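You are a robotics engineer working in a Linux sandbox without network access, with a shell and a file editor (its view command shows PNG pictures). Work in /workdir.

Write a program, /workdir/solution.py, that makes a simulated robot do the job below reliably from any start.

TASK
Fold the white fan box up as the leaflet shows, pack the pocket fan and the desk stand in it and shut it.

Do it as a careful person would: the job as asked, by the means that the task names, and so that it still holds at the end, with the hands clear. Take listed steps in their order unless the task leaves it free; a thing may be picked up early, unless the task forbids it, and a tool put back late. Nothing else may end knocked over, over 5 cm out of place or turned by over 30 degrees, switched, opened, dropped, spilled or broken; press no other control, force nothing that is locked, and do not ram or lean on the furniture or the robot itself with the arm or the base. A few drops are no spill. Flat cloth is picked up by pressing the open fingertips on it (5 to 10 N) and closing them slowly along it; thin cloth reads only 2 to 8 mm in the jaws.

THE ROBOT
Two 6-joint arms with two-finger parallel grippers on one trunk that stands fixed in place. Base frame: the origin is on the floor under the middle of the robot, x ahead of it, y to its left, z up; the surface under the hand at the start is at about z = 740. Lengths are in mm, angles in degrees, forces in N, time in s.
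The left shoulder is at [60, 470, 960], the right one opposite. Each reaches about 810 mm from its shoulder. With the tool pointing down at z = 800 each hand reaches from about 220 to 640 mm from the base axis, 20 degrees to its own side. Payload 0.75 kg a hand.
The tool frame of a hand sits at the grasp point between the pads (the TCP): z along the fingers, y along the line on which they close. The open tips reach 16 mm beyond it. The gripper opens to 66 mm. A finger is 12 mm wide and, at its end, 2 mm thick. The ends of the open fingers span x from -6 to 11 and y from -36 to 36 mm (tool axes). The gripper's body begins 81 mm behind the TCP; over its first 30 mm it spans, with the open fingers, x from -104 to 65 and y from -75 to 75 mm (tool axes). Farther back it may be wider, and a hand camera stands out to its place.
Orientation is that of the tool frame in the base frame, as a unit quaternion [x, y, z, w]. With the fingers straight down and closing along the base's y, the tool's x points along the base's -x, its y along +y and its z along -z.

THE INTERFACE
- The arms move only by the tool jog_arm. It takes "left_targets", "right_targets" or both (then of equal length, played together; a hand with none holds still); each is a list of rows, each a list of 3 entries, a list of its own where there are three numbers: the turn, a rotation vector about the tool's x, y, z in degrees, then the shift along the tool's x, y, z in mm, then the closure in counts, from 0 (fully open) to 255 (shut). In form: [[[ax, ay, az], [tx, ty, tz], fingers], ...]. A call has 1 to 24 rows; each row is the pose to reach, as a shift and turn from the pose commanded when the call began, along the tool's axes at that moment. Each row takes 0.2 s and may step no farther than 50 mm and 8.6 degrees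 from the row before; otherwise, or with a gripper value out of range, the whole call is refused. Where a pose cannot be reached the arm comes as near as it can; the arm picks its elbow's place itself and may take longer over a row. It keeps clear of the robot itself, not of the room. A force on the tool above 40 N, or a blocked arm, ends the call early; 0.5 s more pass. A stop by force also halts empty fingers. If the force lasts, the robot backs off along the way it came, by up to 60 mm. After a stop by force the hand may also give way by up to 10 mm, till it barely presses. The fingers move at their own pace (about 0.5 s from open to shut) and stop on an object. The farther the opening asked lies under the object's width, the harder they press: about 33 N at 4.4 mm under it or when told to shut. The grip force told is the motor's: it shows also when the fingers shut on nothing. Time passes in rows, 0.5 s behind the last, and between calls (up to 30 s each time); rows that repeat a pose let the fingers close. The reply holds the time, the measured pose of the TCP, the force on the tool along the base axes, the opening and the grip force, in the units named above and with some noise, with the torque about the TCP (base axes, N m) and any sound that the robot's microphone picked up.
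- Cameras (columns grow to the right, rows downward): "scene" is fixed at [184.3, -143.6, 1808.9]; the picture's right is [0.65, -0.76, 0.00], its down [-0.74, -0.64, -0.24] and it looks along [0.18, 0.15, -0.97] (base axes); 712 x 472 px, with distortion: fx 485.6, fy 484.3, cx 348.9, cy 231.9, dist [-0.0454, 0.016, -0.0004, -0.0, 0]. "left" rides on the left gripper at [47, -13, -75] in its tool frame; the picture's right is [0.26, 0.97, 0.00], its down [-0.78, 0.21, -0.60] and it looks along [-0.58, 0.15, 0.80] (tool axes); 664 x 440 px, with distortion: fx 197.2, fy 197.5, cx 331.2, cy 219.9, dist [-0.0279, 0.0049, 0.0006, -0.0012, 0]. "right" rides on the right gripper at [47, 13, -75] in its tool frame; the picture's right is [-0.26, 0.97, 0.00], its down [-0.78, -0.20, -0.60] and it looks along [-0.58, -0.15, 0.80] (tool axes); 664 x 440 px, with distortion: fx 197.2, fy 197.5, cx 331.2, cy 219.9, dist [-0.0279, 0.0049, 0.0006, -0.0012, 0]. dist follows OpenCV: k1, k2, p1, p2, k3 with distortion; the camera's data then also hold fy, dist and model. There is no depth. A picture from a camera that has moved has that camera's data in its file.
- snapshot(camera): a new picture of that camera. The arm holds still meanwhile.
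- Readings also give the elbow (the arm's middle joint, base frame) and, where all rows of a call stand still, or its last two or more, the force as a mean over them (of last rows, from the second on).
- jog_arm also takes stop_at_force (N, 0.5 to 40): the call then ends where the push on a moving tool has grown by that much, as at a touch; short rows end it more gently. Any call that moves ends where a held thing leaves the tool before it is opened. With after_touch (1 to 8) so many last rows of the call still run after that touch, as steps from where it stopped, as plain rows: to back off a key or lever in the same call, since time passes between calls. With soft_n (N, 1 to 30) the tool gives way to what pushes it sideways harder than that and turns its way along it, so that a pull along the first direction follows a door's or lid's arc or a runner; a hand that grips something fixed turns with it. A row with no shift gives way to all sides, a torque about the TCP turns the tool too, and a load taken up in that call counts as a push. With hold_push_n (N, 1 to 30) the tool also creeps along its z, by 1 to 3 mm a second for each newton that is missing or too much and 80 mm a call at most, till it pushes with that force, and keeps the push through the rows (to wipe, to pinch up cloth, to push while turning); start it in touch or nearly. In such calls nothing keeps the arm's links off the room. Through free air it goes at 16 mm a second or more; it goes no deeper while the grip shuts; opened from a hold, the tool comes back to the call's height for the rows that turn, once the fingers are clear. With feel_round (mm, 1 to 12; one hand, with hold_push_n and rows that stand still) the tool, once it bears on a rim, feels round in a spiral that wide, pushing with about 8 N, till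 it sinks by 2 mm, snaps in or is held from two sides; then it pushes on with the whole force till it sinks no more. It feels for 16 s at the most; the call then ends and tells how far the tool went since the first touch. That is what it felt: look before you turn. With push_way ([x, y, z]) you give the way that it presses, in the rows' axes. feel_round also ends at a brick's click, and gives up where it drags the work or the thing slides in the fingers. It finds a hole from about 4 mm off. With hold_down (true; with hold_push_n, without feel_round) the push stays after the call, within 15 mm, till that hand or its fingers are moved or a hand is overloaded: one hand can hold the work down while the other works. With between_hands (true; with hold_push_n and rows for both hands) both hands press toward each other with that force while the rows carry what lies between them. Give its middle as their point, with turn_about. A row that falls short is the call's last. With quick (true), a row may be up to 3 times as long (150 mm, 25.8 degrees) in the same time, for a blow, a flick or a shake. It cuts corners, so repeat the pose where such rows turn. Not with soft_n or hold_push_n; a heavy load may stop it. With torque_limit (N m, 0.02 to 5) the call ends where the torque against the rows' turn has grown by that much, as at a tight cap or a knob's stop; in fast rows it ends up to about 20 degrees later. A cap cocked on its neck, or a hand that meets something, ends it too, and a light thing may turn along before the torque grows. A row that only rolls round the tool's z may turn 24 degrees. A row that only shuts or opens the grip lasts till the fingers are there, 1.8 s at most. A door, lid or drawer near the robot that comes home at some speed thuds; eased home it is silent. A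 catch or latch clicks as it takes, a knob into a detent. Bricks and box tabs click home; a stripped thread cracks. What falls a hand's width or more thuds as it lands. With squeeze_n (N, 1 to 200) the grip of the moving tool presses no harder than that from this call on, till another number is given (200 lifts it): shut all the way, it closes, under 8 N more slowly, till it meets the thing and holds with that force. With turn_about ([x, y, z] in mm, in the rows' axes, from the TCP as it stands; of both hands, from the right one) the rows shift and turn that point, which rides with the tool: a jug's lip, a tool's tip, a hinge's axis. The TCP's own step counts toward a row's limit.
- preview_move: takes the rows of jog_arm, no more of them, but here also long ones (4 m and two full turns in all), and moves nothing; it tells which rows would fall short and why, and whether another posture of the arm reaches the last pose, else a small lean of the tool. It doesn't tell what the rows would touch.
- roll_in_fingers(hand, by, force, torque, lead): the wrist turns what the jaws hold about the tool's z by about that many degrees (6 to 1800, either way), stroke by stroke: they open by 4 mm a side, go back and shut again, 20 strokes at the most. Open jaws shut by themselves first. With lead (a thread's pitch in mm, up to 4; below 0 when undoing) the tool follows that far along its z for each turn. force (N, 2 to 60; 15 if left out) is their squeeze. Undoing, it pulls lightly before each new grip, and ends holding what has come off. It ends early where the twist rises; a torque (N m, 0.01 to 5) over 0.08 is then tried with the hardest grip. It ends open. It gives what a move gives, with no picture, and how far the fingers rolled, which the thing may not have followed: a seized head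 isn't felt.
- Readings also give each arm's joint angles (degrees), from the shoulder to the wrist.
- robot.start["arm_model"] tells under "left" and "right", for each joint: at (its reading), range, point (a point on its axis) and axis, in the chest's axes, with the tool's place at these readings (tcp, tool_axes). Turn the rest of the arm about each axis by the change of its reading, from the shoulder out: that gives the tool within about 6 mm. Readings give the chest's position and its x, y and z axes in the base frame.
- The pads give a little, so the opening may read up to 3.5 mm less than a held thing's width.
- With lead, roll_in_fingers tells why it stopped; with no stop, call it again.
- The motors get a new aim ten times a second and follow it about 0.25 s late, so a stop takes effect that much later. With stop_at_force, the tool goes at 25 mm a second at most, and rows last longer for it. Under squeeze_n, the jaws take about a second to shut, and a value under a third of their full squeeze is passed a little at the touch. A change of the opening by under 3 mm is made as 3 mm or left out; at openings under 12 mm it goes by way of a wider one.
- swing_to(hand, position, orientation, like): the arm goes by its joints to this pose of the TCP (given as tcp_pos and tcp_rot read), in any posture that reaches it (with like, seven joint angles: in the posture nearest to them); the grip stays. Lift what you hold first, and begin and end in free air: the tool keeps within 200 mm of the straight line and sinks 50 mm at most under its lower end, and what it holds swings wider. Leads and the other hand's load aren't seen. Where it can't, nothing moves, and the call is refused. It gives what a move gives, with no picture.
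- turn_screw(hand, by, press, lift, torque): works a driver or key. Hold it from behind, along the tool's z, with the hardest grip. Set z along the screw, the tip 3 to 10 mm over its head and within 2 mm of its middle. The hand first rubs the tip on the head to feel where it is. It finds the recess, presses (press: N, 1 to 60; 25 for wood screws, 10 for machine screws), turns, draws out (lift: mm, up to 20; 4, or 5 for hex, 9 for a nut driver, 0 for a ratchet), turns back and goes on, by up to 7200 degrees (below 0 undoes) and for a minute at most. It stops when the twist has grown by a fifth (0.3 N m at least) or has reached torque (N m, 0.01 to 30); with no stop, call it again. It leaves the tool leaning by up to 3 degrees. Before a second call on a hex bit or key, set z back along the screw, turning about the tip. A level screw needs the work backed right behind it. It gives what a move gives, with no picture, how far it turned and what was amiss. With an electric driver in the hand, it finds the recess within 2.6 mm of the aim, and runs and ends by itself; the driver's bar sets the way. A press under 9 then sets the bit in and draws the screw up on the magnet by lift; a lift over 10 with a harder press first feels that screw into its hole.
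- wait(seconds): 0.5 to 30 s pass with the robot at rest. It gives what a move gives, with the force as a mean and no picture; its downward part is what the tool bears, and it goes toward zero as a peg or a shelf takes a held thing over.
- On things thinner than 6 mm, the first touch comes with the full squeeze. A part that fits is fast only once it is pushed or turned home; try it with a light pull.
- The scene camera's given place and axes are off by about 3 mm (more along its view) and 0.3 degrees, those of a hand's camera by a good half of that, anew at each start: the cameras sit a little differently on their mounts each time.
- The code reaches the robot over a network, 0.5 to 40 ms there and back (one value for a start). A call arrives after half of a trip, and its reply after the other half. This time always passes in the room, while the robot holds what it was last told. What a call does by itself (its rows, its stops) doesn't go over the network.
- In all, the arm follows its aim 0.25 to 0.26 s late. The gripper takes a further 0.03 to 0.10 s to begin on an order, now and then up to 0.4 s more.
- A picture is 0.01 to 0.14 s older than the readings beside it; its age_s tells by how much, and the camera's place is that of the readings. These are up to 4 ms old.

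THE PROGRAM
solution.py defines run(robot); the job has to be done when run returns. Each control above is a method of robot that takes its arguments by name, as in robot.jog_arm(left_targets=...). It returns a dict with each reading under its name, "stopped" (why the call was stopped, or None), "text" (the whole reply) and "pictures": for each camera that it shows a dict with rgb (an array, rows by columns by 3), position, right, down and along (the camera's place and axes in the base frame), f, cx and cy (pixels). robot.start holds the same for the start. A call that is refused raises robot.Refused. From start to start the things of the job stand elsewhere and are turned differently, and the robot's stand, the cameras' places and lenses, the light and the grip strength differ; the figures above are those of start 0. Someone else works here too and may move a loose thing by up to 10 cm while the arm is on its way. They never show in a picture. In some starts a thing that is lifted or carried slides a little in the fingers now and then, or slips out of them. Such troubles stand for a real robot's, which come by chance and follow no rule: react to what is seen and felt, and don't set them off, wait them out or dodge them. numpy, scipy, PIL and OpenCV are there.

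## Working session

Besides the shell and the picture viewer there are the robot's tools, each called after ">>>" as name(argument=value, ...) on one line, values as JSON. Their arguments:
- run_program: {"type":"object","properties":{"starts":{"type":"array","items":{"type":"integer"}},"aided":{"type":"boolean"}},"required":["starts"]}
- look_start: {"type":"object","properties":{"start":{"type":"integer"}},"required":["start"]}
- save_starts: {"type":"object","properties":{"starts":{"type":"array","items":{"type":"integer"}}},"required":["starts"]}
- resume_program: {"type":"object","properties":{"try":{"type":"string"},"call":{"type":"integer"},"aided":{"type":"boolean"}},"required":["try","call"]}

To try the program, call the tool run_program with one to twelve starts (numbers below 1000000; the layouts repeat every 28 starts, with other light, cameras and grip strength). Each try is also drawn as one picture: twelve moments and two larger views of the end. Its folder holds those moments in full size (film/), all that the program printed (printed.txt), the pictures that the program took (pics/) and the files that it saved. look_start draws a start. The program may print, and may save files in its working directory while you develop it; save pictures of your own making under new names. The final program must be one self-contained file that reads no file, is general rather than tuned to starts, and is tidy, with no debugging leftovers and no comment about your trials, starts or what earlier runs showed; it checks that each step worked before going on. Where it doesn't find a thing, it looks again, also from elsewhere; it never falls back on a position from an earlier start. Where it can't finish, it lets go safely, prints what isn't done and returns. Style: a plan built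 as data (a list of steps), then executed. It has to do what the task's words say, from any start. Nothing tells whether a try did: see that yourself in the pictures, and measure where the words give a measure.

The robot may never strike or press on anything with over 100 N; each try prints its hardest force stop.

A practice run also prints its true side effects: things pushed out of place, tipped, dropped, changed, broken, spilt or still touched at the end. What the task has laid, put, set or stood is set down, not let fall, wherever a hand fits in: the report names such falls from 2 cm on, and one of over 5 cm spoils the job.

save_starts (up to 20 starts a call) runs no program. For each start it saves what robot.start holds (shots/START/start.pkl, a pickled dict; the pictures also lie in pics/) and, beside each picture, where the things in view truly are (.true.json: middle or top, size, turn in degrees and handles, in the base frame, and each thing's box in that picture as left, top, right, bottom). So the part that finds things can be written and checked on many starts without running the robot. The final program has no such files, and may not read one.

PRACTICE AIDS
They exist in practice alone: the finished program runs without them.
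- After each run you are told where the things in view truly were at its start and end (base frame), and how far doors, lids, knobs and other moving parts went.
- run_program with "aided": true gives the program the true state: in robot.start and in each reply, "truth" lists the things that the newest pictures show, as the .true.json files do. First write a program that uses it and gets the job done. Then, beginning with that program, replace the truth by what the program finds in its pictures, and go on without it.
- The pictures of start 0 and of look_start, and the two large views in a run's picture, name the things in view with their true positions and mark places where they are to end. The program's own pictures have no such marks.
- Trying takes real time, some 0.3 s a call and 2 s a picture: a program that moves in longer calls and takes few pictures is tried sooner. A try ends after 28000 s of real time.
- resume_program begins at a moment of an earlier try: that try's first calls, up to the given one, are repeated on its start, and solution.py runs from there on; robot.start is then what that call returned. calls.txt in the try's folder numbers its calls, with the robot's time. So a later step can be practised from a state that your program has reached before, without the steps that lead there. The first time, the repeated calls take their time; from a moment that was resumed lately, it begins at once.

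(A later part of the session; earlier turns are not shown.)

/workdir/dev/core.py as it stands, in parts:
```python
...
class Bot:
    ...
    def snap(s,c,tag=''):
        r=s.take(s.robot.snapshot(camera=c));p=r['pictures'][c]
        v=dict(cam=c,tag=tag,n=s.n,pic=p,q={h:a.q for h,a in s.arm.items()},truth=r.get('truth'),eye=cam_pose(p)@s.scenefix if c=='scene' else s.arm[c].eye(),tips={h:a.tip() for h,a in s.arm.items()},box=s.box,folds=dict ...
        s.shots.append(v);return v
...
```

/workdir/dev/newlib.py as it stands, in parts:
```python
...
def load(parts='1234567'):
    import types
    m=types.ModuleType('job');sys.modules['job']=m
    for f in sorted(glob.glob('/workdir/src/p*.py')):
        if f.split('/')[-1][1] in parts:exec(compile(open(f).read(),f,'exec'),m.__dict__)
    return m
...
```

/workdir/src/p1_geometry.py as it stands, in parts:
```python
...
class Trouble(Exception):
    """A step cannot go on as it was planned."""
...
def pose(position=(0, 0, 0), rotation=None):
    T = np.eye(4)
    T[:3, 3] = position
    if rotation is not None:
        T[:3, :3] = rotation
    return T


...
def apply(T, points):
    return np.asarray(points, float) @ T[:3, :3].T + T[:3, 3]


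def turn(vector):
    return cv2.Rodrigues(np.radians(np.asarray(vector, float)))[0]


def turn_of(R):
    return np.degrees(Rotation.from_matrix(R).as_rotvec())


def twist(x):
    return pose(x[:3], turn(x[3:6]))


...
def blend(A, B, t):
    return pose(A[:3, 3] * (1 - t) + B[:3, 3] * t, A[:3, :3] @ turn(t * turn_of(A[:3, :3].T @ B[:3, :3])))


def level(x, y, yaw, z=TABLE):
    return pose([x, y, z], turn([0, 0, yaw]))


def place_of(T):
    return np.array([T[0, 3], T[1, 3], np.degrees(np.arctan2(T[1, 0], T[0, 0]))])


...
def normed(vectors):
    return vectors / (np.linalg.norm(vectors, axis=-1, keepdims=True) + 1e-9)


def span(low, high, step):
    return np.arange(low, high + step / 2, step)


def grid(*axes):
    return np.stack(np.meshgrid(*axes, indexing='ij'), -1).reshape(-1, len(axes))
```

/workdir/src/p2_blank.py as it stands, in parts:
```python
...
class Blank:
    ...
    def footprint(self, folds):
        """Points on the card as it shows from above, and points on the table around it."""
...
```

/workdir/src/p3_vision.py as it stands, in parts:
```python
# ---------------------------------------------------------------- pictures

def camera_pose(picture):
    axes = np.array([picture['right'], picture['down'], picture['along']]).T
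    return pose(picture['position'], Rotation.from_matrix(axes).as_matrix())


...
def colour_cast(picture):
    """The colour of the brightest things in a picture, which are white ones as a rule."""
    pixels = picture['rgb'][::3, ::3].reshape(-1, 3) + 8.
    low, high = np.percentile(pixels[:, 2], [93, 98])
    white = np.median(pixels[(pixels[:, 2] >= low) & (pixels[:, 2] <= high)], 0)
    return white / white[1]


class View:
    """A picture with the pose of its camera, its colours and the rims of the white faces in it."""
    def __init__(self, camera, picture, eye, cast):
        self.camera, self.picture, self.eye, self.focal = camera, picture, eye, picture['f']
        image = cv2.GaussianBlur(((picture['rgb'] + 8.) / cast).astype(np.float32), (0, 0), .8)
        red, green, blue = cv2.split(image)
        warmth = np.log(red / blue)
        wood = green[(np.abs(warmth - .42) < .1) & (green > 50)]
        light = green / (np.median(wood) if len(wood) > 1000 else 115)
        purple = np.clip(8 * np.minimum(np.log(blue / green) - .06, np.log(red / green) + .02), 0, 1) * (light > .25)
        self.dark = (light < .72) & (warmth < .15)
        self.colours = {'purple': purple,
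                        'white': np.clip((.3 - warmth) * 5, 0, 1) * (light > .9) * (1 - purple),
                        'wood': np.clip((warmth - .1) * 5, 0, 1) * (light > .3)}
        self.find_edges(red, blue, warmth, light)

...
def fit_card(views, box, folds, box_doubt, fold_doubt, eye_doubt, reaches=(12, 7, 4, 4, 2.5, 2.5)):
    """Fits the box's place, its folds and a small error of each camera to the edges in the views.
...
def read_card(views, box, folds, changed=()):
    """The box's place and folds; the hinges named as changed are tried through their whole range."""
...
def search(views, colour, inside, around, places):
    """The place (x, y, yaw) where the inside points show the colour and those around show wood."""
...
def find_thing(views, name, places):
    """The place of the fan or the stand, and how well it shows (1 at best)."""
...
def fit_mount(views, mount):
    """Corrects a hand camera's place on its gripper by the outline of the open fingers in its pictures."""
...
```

View /tmp/m.png

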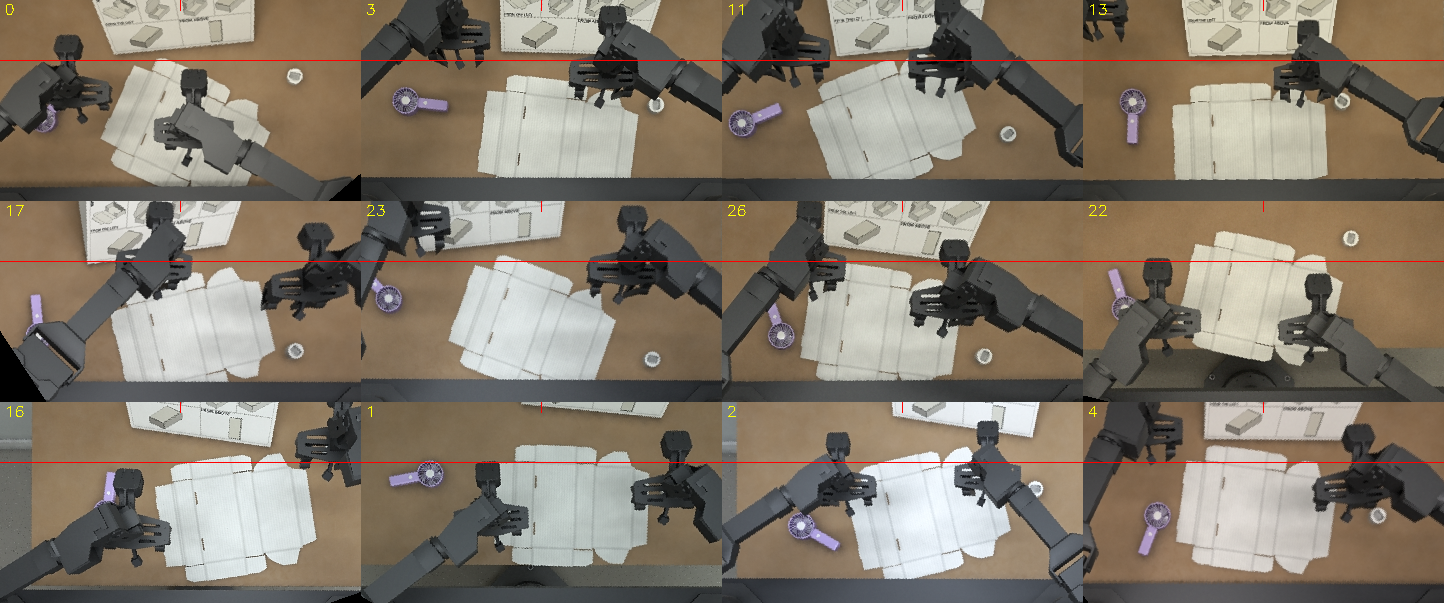

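```bash
cd /workdir/src; python3 - <<'E'
s=open('p3_vision.py').read()
s=s.replace("self.dark = (light < .72) & (warmth < .15)","self.dark = (light < .55) | ((light < .72) & (warmth < .15))")
open('p3_vision.py','w').write(s)
E
cat > p4_arms.py <<'E'
# ---------------------------------------------------------------- arms

JOINTS = [0, 1, 3, 4, 5, 6]
TIP, TIP_HALF, OPEN = pose([3.4, 0, 16.35]), 5, 66
DOWN = np.diag([-1., 1, -1])
# Per joint: degrees of sag and of unread flex per N m of weight, degrees of friction, N m per degree.
SAG, FLEX = np.array([0, .114, .125, .6, .2, .8]), np.array([0, 0, 0, 0, .45, 0])
FRICTION, STIFFNESS = np.array([.03, .88, .5, .17, .26, .15]), np.array([3, 4.4, 4, .85, 2.5, .6])

Aim = namedtuple('Aim', 'pose width push', defaults=(None, None, None))


class Slipped(Trouble):
    """What the jaws held has left them."""


def attitude(facing, lean=0, tilt=0):
    """A hand whose fingers point down and, by lean, toward facing; its jaws close across that way."""
    return turn([0, 0, facing]) @ turn([tilt, 0, 0]) @ turn([0, -lean, 0]) @ DOWN


def finger_at(point, R, finger=0, width=OPEN):
    """The pose that puts the lowest corner of one fingertip (+1 or -1 along the tool's y) at point."""
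    return pose(point - R[:, 1] * finger * width / 2 + R[:, 0] * TIP_HALF * np.clip(8 * R[2, 0], -1, 1), R)


def pushing(x, y, z):
    return Aim(push=(x, y, z))


class Arm:
    """One arm: where its fingertips truly are, and which orders take them to a pose with a push."""

    def __init__(self, name, start):
        model, chest = start['arm_model'][name], np.array(start['chest position'])
        self.name, self.zero, self.limits = name, np.array(model['at'])[JOINTS], np.array(model['range'])[JOINTS]
        self.points, self.axes = np.array(model['point'])[JOINTS] + chest, normed(np.array(model['axis'])[JOINTS])
        self.home = pose(model['tcp'] + chest, Rotation.from_matrix(np.array(model['tool_axes']).T).as_matrix())
        tool = pose(start[name + '_tcp_pos'], Rotation.from_quat(start[name + '_tcp_rot']).as_matrix())
        self.mount, self.mount_error = inv(tool) @ camera_pose(start['pictures'][name]), np.eye(4)
        self.offsets, self.bias, self.closure = np.zeros(6), np.zeros((2, 6)), 0
        self.read(start)
        self.let_be()

    def read(self, reply):
        angles = np.array(reply[self.name + '_joint angles'])[JOINTS]
        T, J = self.jacobian(angles)
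        miss = reply[self.name + '_tcp_pos'] - T[:3, 3]
        self.angles = angles + J[:3].T @ np.linalg.solve(J[:3] @ J[:3].T + 2.7 * np.eye(3), miss)
        self.width, self.grip_force = reply[self.name + '_grip_width'], reply[self.name + '_gripper_force']

    def let_be(self):
        """Takes the place where the arm stands as its aim."""
        self.aim, self.way, self.push = self.angles, np.zeros(6), np.zeros(3)
        self.ordered = self.order()

    def chain(self, angles):
        M, points, axes = np.eye(4), [], []
        for point, axis, angle in zip(self.points, self.axes, angles - self.zero):
            points.append(apply(M, point))
            axes.append(M[:3, :3] @ axis)
            R = turn(axis * angle)
            M = M @ pose(point - R @ point, R)
        return M @ self.home, np.array(points), np.array(axes)

    def jacobian(self, angles):
        T, points, axes = self.chain(angles)
        return T, np.r_[np.radians(np.cross(axes, T[:3, 3] - points)).T, axes.T]

    def torques(self, angles, push=(0, 0, 0)):
        """The torques on the joints from the arm's weight and for a push of the fingertips."""
        T, p, axes = self.chain(angles)
        centres = np.array([(p[1] + p[2]) / 2, .4 * p[2] + .6 * p[3], (p[3] + p[4]) / 2, (p[4] + p[5]) / 2,
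                            apply(T, [-15, 0, -95])])
        borne = np.triu(np.ones((6, 6)))[:, 1:] * [.8, .75, .4, .1, .8]
        levers = borne @ centres - borne.sum(1)[:, None] * p
        return ((axes * np.cross(levers, [0, 0, -9.81])).sum(1) / 1000,
                (axes * np.cross((T @ TIP)[:3, 3] - p, push)).sum(1) / 1000)

    def errors(self, angles):
        return self.offsets + FLEX * self.torques(angles)[0]

    def tip(self, angles=None):
        angles = self.angles if angles is None else angles
        return self.chain(angles + self.errors(angles))[0] @ TIP

    def eye(self, angles=None):
        return self.tip(angles) @ inv(TIP) @ self.mount @ self.mount_error

    def lag(self):
        return (self.tip(self.aim) - self.tip())[:3, 3]

    def solve(self, tip, angles):
        """The joint readings that put the fingertips at a pose, in the posture of the readings given."""
        goal, scale = tip @ inv(TIP), np.array([1, 1, 1, 3.5, 3.5, 3.5])
        for _ in range(40):
            T, J = self.jacobian(angles + self.errors(angles))
            miss, J = gap(goal, T) * scale, J * scale[:, None]
            if np.abs(miss).max() < .05:
                break
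            step = np.linalg.solve(J.T @ J + .008 * np.eye(6), J.T @ miss)
            angles = np.clip(angles + step * min(1, 23 / np.abs(step).max()), *(self.limits + (2.5, -2.5)).T)
        if np.linalg.norm(miss) > 1 or angles[2] < 14:
            raise Trouble(f'the {self.name} arm cannot reach {tip[:3, 3].round()}')
        return angles

    def reaches(self, tip):
        try:
            return self.solve(tip, self.aim)[2] > 24
        except Trouble:
            return False

    def order(self):
        """The tool pose to order so that the soft joints come to rest at their aim."""
        weight, push = self.torques(self.aim, self.push)
        bias = np.where(self.way > 0, *self.bias) * np.abs(self.way)
        return self.chain(self.aim + FRICTION * self.way - SAG * weight + bias + push / STIFFNESS)[0]

    def plan(self, aims, frame, step, swing):
        """Rows (order, closure) that lead through aims given in frame; the last becomes the arm's aim."""
        rows, here, closure = [], self.tip(self.aim), self.closure
        for aim in aims:
            aim = aim if isinstance(aim, Aim) else Aim(aim)
            there = here if aim.pose is None else frame @ aim.pose
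            closures = closure, closure if aim.width is None else 255 * (1 - aim.width / OPEN)
            pushes = self.push, self.push if aim.push is None else frame[:3, :3] @ aim.push
            count = parts_for(here, there, step, swing)
            for t in np.arange(1, count + 1) / count:
                angles = self.solve(blend(here, there, t), self.aim)
                self.way = np.clip(self.way + (angles - self.aim) / .06, -1, 1)
                self.aim, self.push = angles, (1 - t) * pushes[0] + t * pushes[1]
                rows.append((self.order(), (1 - t) * closures[0] + t * closures[1]))
            here, closure = there, closures[1]
        return rows


def parts_for(A, B, step, swing):
    d = gap(B, A)
    return max(1, int(np.ceil(max(np.linalg.norm(d[:3]) / step, np.linalg.norm(d[3:]) / swing))))


class Hands:
    """Moves both arms. Poses and pushes are given in the box frame unless another is named."""

    def __init__(self, robot):
        self.robot, self.box, self.clicks = robot, level(0, 0, 0), 0
        self.arms = {hand: Arm(hand, robot.start) for hand in HANDS}

    def call(self, control, **arguments):
        try:
            reply = getattr(self.robot, control)(**arguments)
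        except self.robot.Refused as refusal:
            raise Trouble(f'{control} was refused: {refusal}') from refusal
        if 'left_tcp_pos' in reply:
            for arm in self.arms.values():
                arm.read(reply)
        self.clicks += sum(line.count('click') for line in reply['text'].split('\n') if 'heard' in line)
        return reply

    def wait(self, seconds):
        self.call('wait', seconds=seconds)

    def swing(self, hand, tip):
        """Goes by the joints to a pose in the base frame; from then on the arm's order is known exactly."""
        arm = self.arms[hand]
        angles = arm.solve(tip, arm.angles)
        tool = arm.chain(angles)[0]
        self.call('swing_to', hand=hand, position=tool[:3, 3].tolist(), like=np.insert(angles, 2, 0).tolist(),
                  orientation=Rotation.from_matrix(tool[:3, :3]).as_quat().tolist())
        arm.let_be()
        arm.ordered = tool

    def play(self, rows, **options):
        """Sends each hand's rows, split into steps and calls of the size that the robot takes."""
        rows = {hand: [(self.arms[hand].ordered, self.arms[hand].closure)] + own for hand, own in rows.items()}
        fine = []
        for before, after in zip(zip(*rows.values()), list(zip(*rows.values()))[1:]):
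            count = max(parts_for(a[0], b[0], 48, 8.4) for a, b in zip(before, after))
            fine += [[(blend(a[0], b[0], (k + 1) / count), b[1]) for a, b in zip(before, after)] for k in range(count)]
        for part in np.array_split(np.arange(len(fine)), int(np.ceil(len(fine) / 24))):
            for i, hand in enumerate(rows):
                arm = self.arms[hand]
                moves = [(inv(arm.ordered) @ fine[k][i][0], fine[k][i][1]) for k in part]
                options[hand + '_targets'] = [[turn_of(T[:3, :3]).tolist(), T[:3, 3].tolist(), int(round(closure))]
                                              for T, closure in moves]
                arm.ordered, arm.closure = fine[part[-1]][i]
            reply = self.call('jog_arm', **options)
            if reply['stopped'] or 'out of reach' in reply['text']:
                for arm in self.arms.values():
                    arm.let_be()
                reason = str(reply['stopped'] or 'a pose was out of reach')
                raise (Slipped if 'left the tool' in reason else Trouble)(reason)

    def go(self, frame=None, step=30, swing=7, rest=0, squeeze=None, **paths):
        frame = self.box if frame is None else frame
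        rows = {hand: self.arms[hand].plan(aims, frame, step, swing) for hand, aims in paths.items()}
        count = max(map(len, rows.values())) + rest
        self.play({hand: own + own[-1:] * (count - len(own)) for hand, own in rows.items()},
                  **({'squeeze_n': squeeze} if squeeze else {}))

    def grip(self, hand, width, squeeze=200, rest=3):
        self.go(rest=rest, squeeze=squeeze, **{hand: [Aim(width=width)]})

    def follow(self, most, step=5, **paths):
        """Goes through aims one at a time and adds up to most N to their pushes against the lag."""
        trims = {hand: np.zeros(3) for hand in paths}
        for aims in zip(*paths.values()):
            self.go(step=step, **{hand: [aim._replace(push=aim.push + trims[hand])] for hand, aim in zip(paths, aims)})
            for hand in paths:
                trims[hand] = np.clip(trims[hand] + .3 * self.arms[hand].lag() @ self.box[:3, :3], -most, most)

    def press_on(self, hand, most, tries=4):
        """Pushes harder the way the hand is pushing, with most N at most, till it has got to its aim."""
        arm = self.arms[hand]
        way = normed(arm.push)
        for _ in range(tries):
            lag, force = way @ arm.lag(), way @ arm.push
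            more = np.clip(.5 * lag, .3 - force, most - force)
            if abs(lag) < 1 or abs(more) < .2:
                return
            arm.push = arm.push + more * way
            if lag > 0:
                arm.way = np.sign(np.round(arm.solve(pose(3 * way) @ arm.tip(arm.aim), arm.aim) - arm.aim, 1))
            self.play({hand: [(arm.order(), arm.closure)]})

    def settle(self, hand):
        """Takes a hand in free air to within a millimetre of its aim and learns its joints' friction."""
        arm = self.arms[hand]
        for _ in range(3):
            if np.linalg.norm(arm.lag()) < 1:
                return
            miss = arm.aim - arm.angles
            arm.bias = np.clip(arm.bias + .6 * miss * [arm.way > .9, arm.way < -.9], -.5, .5)
            arm.way = np.sign(miss) * (np.abs(miss) > .07)
            self.play({hand: [(arm.order(), arm.closure)]})

    def aimed(self, hand):
        arm = self.arms[hand]
        return inv(self.box) @ arm.tip(arm.aim)

    def risen(self, hand, height):
        T = self.aimed(hand)
        T[2, 3] = max(T[2, 3], height)
        return T

    def lift_off(self, *hands, height=110):
        self.go(step=12, **{hand: [pushing(0, 0, 0), self.risen(hand, 25), self.risen(hand, height)] for hand in hands})

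    def lean_for(self, hand, least, pose_at, frame=None):
        """The smallest lean, from least on, with which the arm reaches pose_at(lean) without stretching."""
        frame = self.box if frame is None else frame
        leans = span(least, least + 30, 5)
        return next((lean for lean in leans if self.arms[hand].reaches(frame @ pose_at(lean))), leans[-1])


E
cat > p5_job.py <<'E'
# ---------------------------------------------------------------- what is known of the work

PARKED = {hand: pose([310, SIDE[hand] * 400, TABLE + 230], attitude(-15 * SIDE[hand], 12)) for hand in HANDS}
# Poses of the left hand (x, y, height, facing, lean, roll) from which its camera sees the flat blank.
CALIBRATION_POSES = [(330, 200, 130, -90, 0, 0), (400, 160, 90, -50, 20, 30), (330, 60, 130, -90, 20, -50),
                     (440, 40, 110, -45, 35, -30), (320, -30, 110, -80, 30, 40), (300, 120, 90, -120, 10, 0)]
# Poses of the left hand (x, y, facing) from which its camera sees its half of the table.
LOOKOUTS = [(310, 400, -15), (450, 380, 0), (400, 300, -80), (400, 480, -90)]


class Job(Hands):
    """The hands with what the cameras have shown: the box's place and folds, the fan and the stand."""

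    def __init__(self, robot):
        super().__init__(robot)
        self.folds, self.peaks = dict.fromkeys(BLANK.hinges, 0.), {}
        self.places, self.packed, self.first_x, self.attempt = {}, set(), None, 0
        self.scene_error, self.calibrated = np.eye(4), False
        self.casts = {camera: [] for camera in ('scene',) + HANDS}

    def eye_of(self, camera, picture, angles=None):
        return camera_pose(picture) @ self.scene_error if camera == 'scene' else self.arms[camera].eye(angles)

    def snap(self, camera):
        picture = self.call('snapshot', camera=camera)['pictures'][camera]
        self.casts[camera].append(colour_cast(picture))
        return View(camera, picture, self.eye_of(camera, picture), np.median(self.casts[camera], 0))

    def park(self):
        for hand in HANDS:
            self.swing(hand, PARKED[hand])

    def look_out(self, hand, k):
        x, y, facing = LOOKOUTS[k]
        self.go(np.eye(4), step=45, **{hand: [pose([x, SIDE[hand] * y, TABLE + 230], attitude(SIDE[hand] * facing, 12))]})
        return self.snap(hand)

    def search_box(self, views):
        places = grid(span(220, 580, 14), span(-260, 260, 14), span(-60, 60, 6))
        score, place = search(views, 'white', *BLANK.footprint(self.folds), places)
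        if score < .2:
            raise Trouble('the box was not found')
        self.box = level(*place)

    def calibrate(self, sightings):
        """Fits the joints' offsets and the cameras' errors to (view, joint readings) of the flat blank."""
        box, seen = self.box, []
        for view, angles in sightings:
            view.eye = self.eye_of(view.camera, view.picture, angles)
            fit = fit_card([view], box, self.folds, [1e-3] * 3, {}, [(30, 30, 30, 10, 10, 10)], (40, 25, 15, 8, 4, 2.5, 2.5))
            if fit.found > 60 and fit.share > .55:
                spread = np.linalg.inv(fit.knowledge[-6:, -6:]) + np.diag([.4] * 3 + [.08] * 3) ** 2
                seen.append((view, angles, inv(box) @ fit.eyes[0], np.linalg.cholesky(np.linalg.inv(spread)).T))
        doubt = np.r_[50, 50, 20, 3, 3, 5, .3, .3, .3, [1, 1, 1, 2, 2, 2.5, .3, .3, .3, .2, .2, .2] * 2]

        def misfit(x):
            self.box, self.scene_error = box @ level(*x[:3], z=0), twist(x[3:9])
            for arm, own in zip(self.arms.values(), x[9:].reshape(2, 12)):
                arm.offsets, arm.mount_error = own[:6], twist(own[6:])
            return np.concatenate([x / doubt] + [
                weight @ gap(inv(self.box @ eye) @ self.eye_of(view.camera, view.picture, angles), np.eye(4))
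                for view, angles, eye, weight in seen])

        solution = least_squares(misfit, np.zeros(len(doubt)), x_scale=doubt, loss='soft_l1', f_scale=3, max_nfev=12)
        good = np.linalg.norm(misfit(solution.x)[len(doubt):].reshape(-1, 6), axis=1) < 10
        return all(sum(ok for ok, (view, *_) in zip(good, seen) if view.camera == hand) >= 5 for hand in HANDS)

    def survey(self, changed=(), hands=HANDS, behind=110):
        """Looks at the box from the front and from behind, and finds it anew if it is not where it was."""
        for last in (False, True):
            stand = level(*np.clip(place_of(self.box), (300, -120, -20), (440, 150, 20)))
            self.go(step=40, **{hand: [self.risen(hand, 150), Aim(inv(self.box) @ stand @ pose(
                [0, 110 if hand == 'left' else -behind, 170], attitude(-90 * SIDE[hand], 27)), OPEN)] for hand in hands})
            views = [self.snap(camera) for camera in ('scene', *hands)]
            fit = read_card(views, self.box, self.folds, changed)
            if fit.share < .6:
                known = self.box
                self.search_box(views)
                other = read_card(views, self.box, self.folds, changed)
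                fit, self.box = max(fit, other, key=lambda f: f.found), known
            shift = np.linalg.norm(gap(fit.box, self.box)[:2])
            if fit.share > .45 and fit.found > 100:
                self.box, self.folds = fit.box, fit.folds
                if shift < 30 or last:
                    return
        raise Trouble('the box does not look as it should')

    def glance(self, hand):
        """Corrects the box's place by the camera of a hand that is about to touch it."""
        fit = fit_card([self.snap(hand)], self.box, self.folds, (6, 6, 2), {}, [(.5, .5, .5, .1, .1, .1)])
        if fit.share < .45 and fit.found > 10:
            raise Trouble('the box is no longer where it was')
        if fit.found > 50:
            self.box = fit.box

    def locate(self, name, hand):
        """Finds the fan or the stand on the table, from more and more places till it shows well."""
        places = grid(span(170, 730, 10), span(-650, 650, 10), THINGS[name].turns)
        card = apply(self.box, BLANK.footprint(self.folds)[0])
        if name == 'stand':
            places = places[cKDTree(card[:, :2]).query(places[:, :2])[0] > 25]
        views = []
        for looker, k in [(looker, k) for looker in (hand, OTHER[hand]) for k in range(len(LOOKOUTS))]:
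            views.append(self.look_out(looker, k))
            score, place = find_thing(views + [self.snap('scene')] * (k == 0), name, places)
            if score > .7:
                self.places[name] = place
                return
        raise Trouble(f'the {name} was not found')


def get_bearings(job):
    """Finds the blank, calibrates both arms on it, and finds the fan and the stand."""
    job.park()
    scene = job.snap('scene')
    job.search_box([scene] + [job.look_out(hand, 2) for hand in HANDS if job.attempt])
    job.box = read_card([scene], job.box, job.folds).box
    job.first_x = job.first_x or job.box[0, 3]
    sightings = [(scene, None)]
    for hand in HANDS:
        arm, s, own = job.arms[hand], SIDE[hand], []
        for x, y, z, facing, lean, roll in CALIBRATION_POSES:
            position = [x, s * y + np.clip(job.box[1, 3] - 30, -150, 120) / 2, TABLE + z]
            job.go(np.eye(4), step=45, **{hand: [pose(position, attitude(s * facing, lean) @ turn([0, 0, s * roll]))]})
            own.append((job.snap(hand), arm.angles))
        job.go(np.eye(4), step=45, **{hand: [PARKED[hand]]})
        arm.mount = fit_mount([view for view, _ in own], arm.mount)
        sightings += own
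    if not (job.calibrate(sightings) or job.calibrate(sightings)):
        raise Trouble('the pictures of the blank do not agree')
    job.locate('fan', 'left')
    job.locate('stand', 'right')
    job.calibrated = True


E
python3 - <<'E'
import pickle
s=pickle.load(open('/workdir/shots/0/start.pkl','rb'));print(s.keys());print(s['arm_model']['left']['range'])
import glob
L=pickle.load(open('/workdir/runs/071_start21/log.pkl','rb'))['log']
print([l['r']['stopped'] for l in L if l['r']['stopped']], L[0]['r'].keys())
E
```

```text
dict_keys(['stopped', 'text', 'time', 'left_tcp_pos', 'left_tcp_rot', 'left_ft_force', 'left_ft_torque', 'left_grip_width', 'left_gripper_force', 'left_joint angles', 'left_elbow', 'right_tcp_pos', 'right_tcp_rot', 'right_ft_force', 'right_ft_torque', 'right_grip_width', 'right_gripper_force', 'right_joint angles', 'right_elbow', 'chest position', 'chest axes', 'pictures', 'arm_model'])
[[-175.0, 175.0], [-104.0, 70.0], [0.0, 0.0], [2.0, 178.0], [-175.0, 175.0], [-105.0, 126.0], [-175.0, 175.0]]
['stopped in row 1 (left hand): the held thing left the tool; the commanded pose is now the measured one'] dict_keys(['stopped', 'time', 'left_tcp_pos', 'left_tcp_rot', 'left_ft_force', 'left_ft_torque', 'left_grip_width', 'left_gripper_force', 'left_joint angles', 'left_elbow', 'right_tcp_pos', 'right_tcp_rot', 'right_ft_force', 'right_ft_torque', 'right_grip_width', 'right_gripper_force', 'right_joint angles', 'right_elbow', "left joints allow a turn about the tool's z of", 'chest position', 'chest axes', 'truth'])
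```

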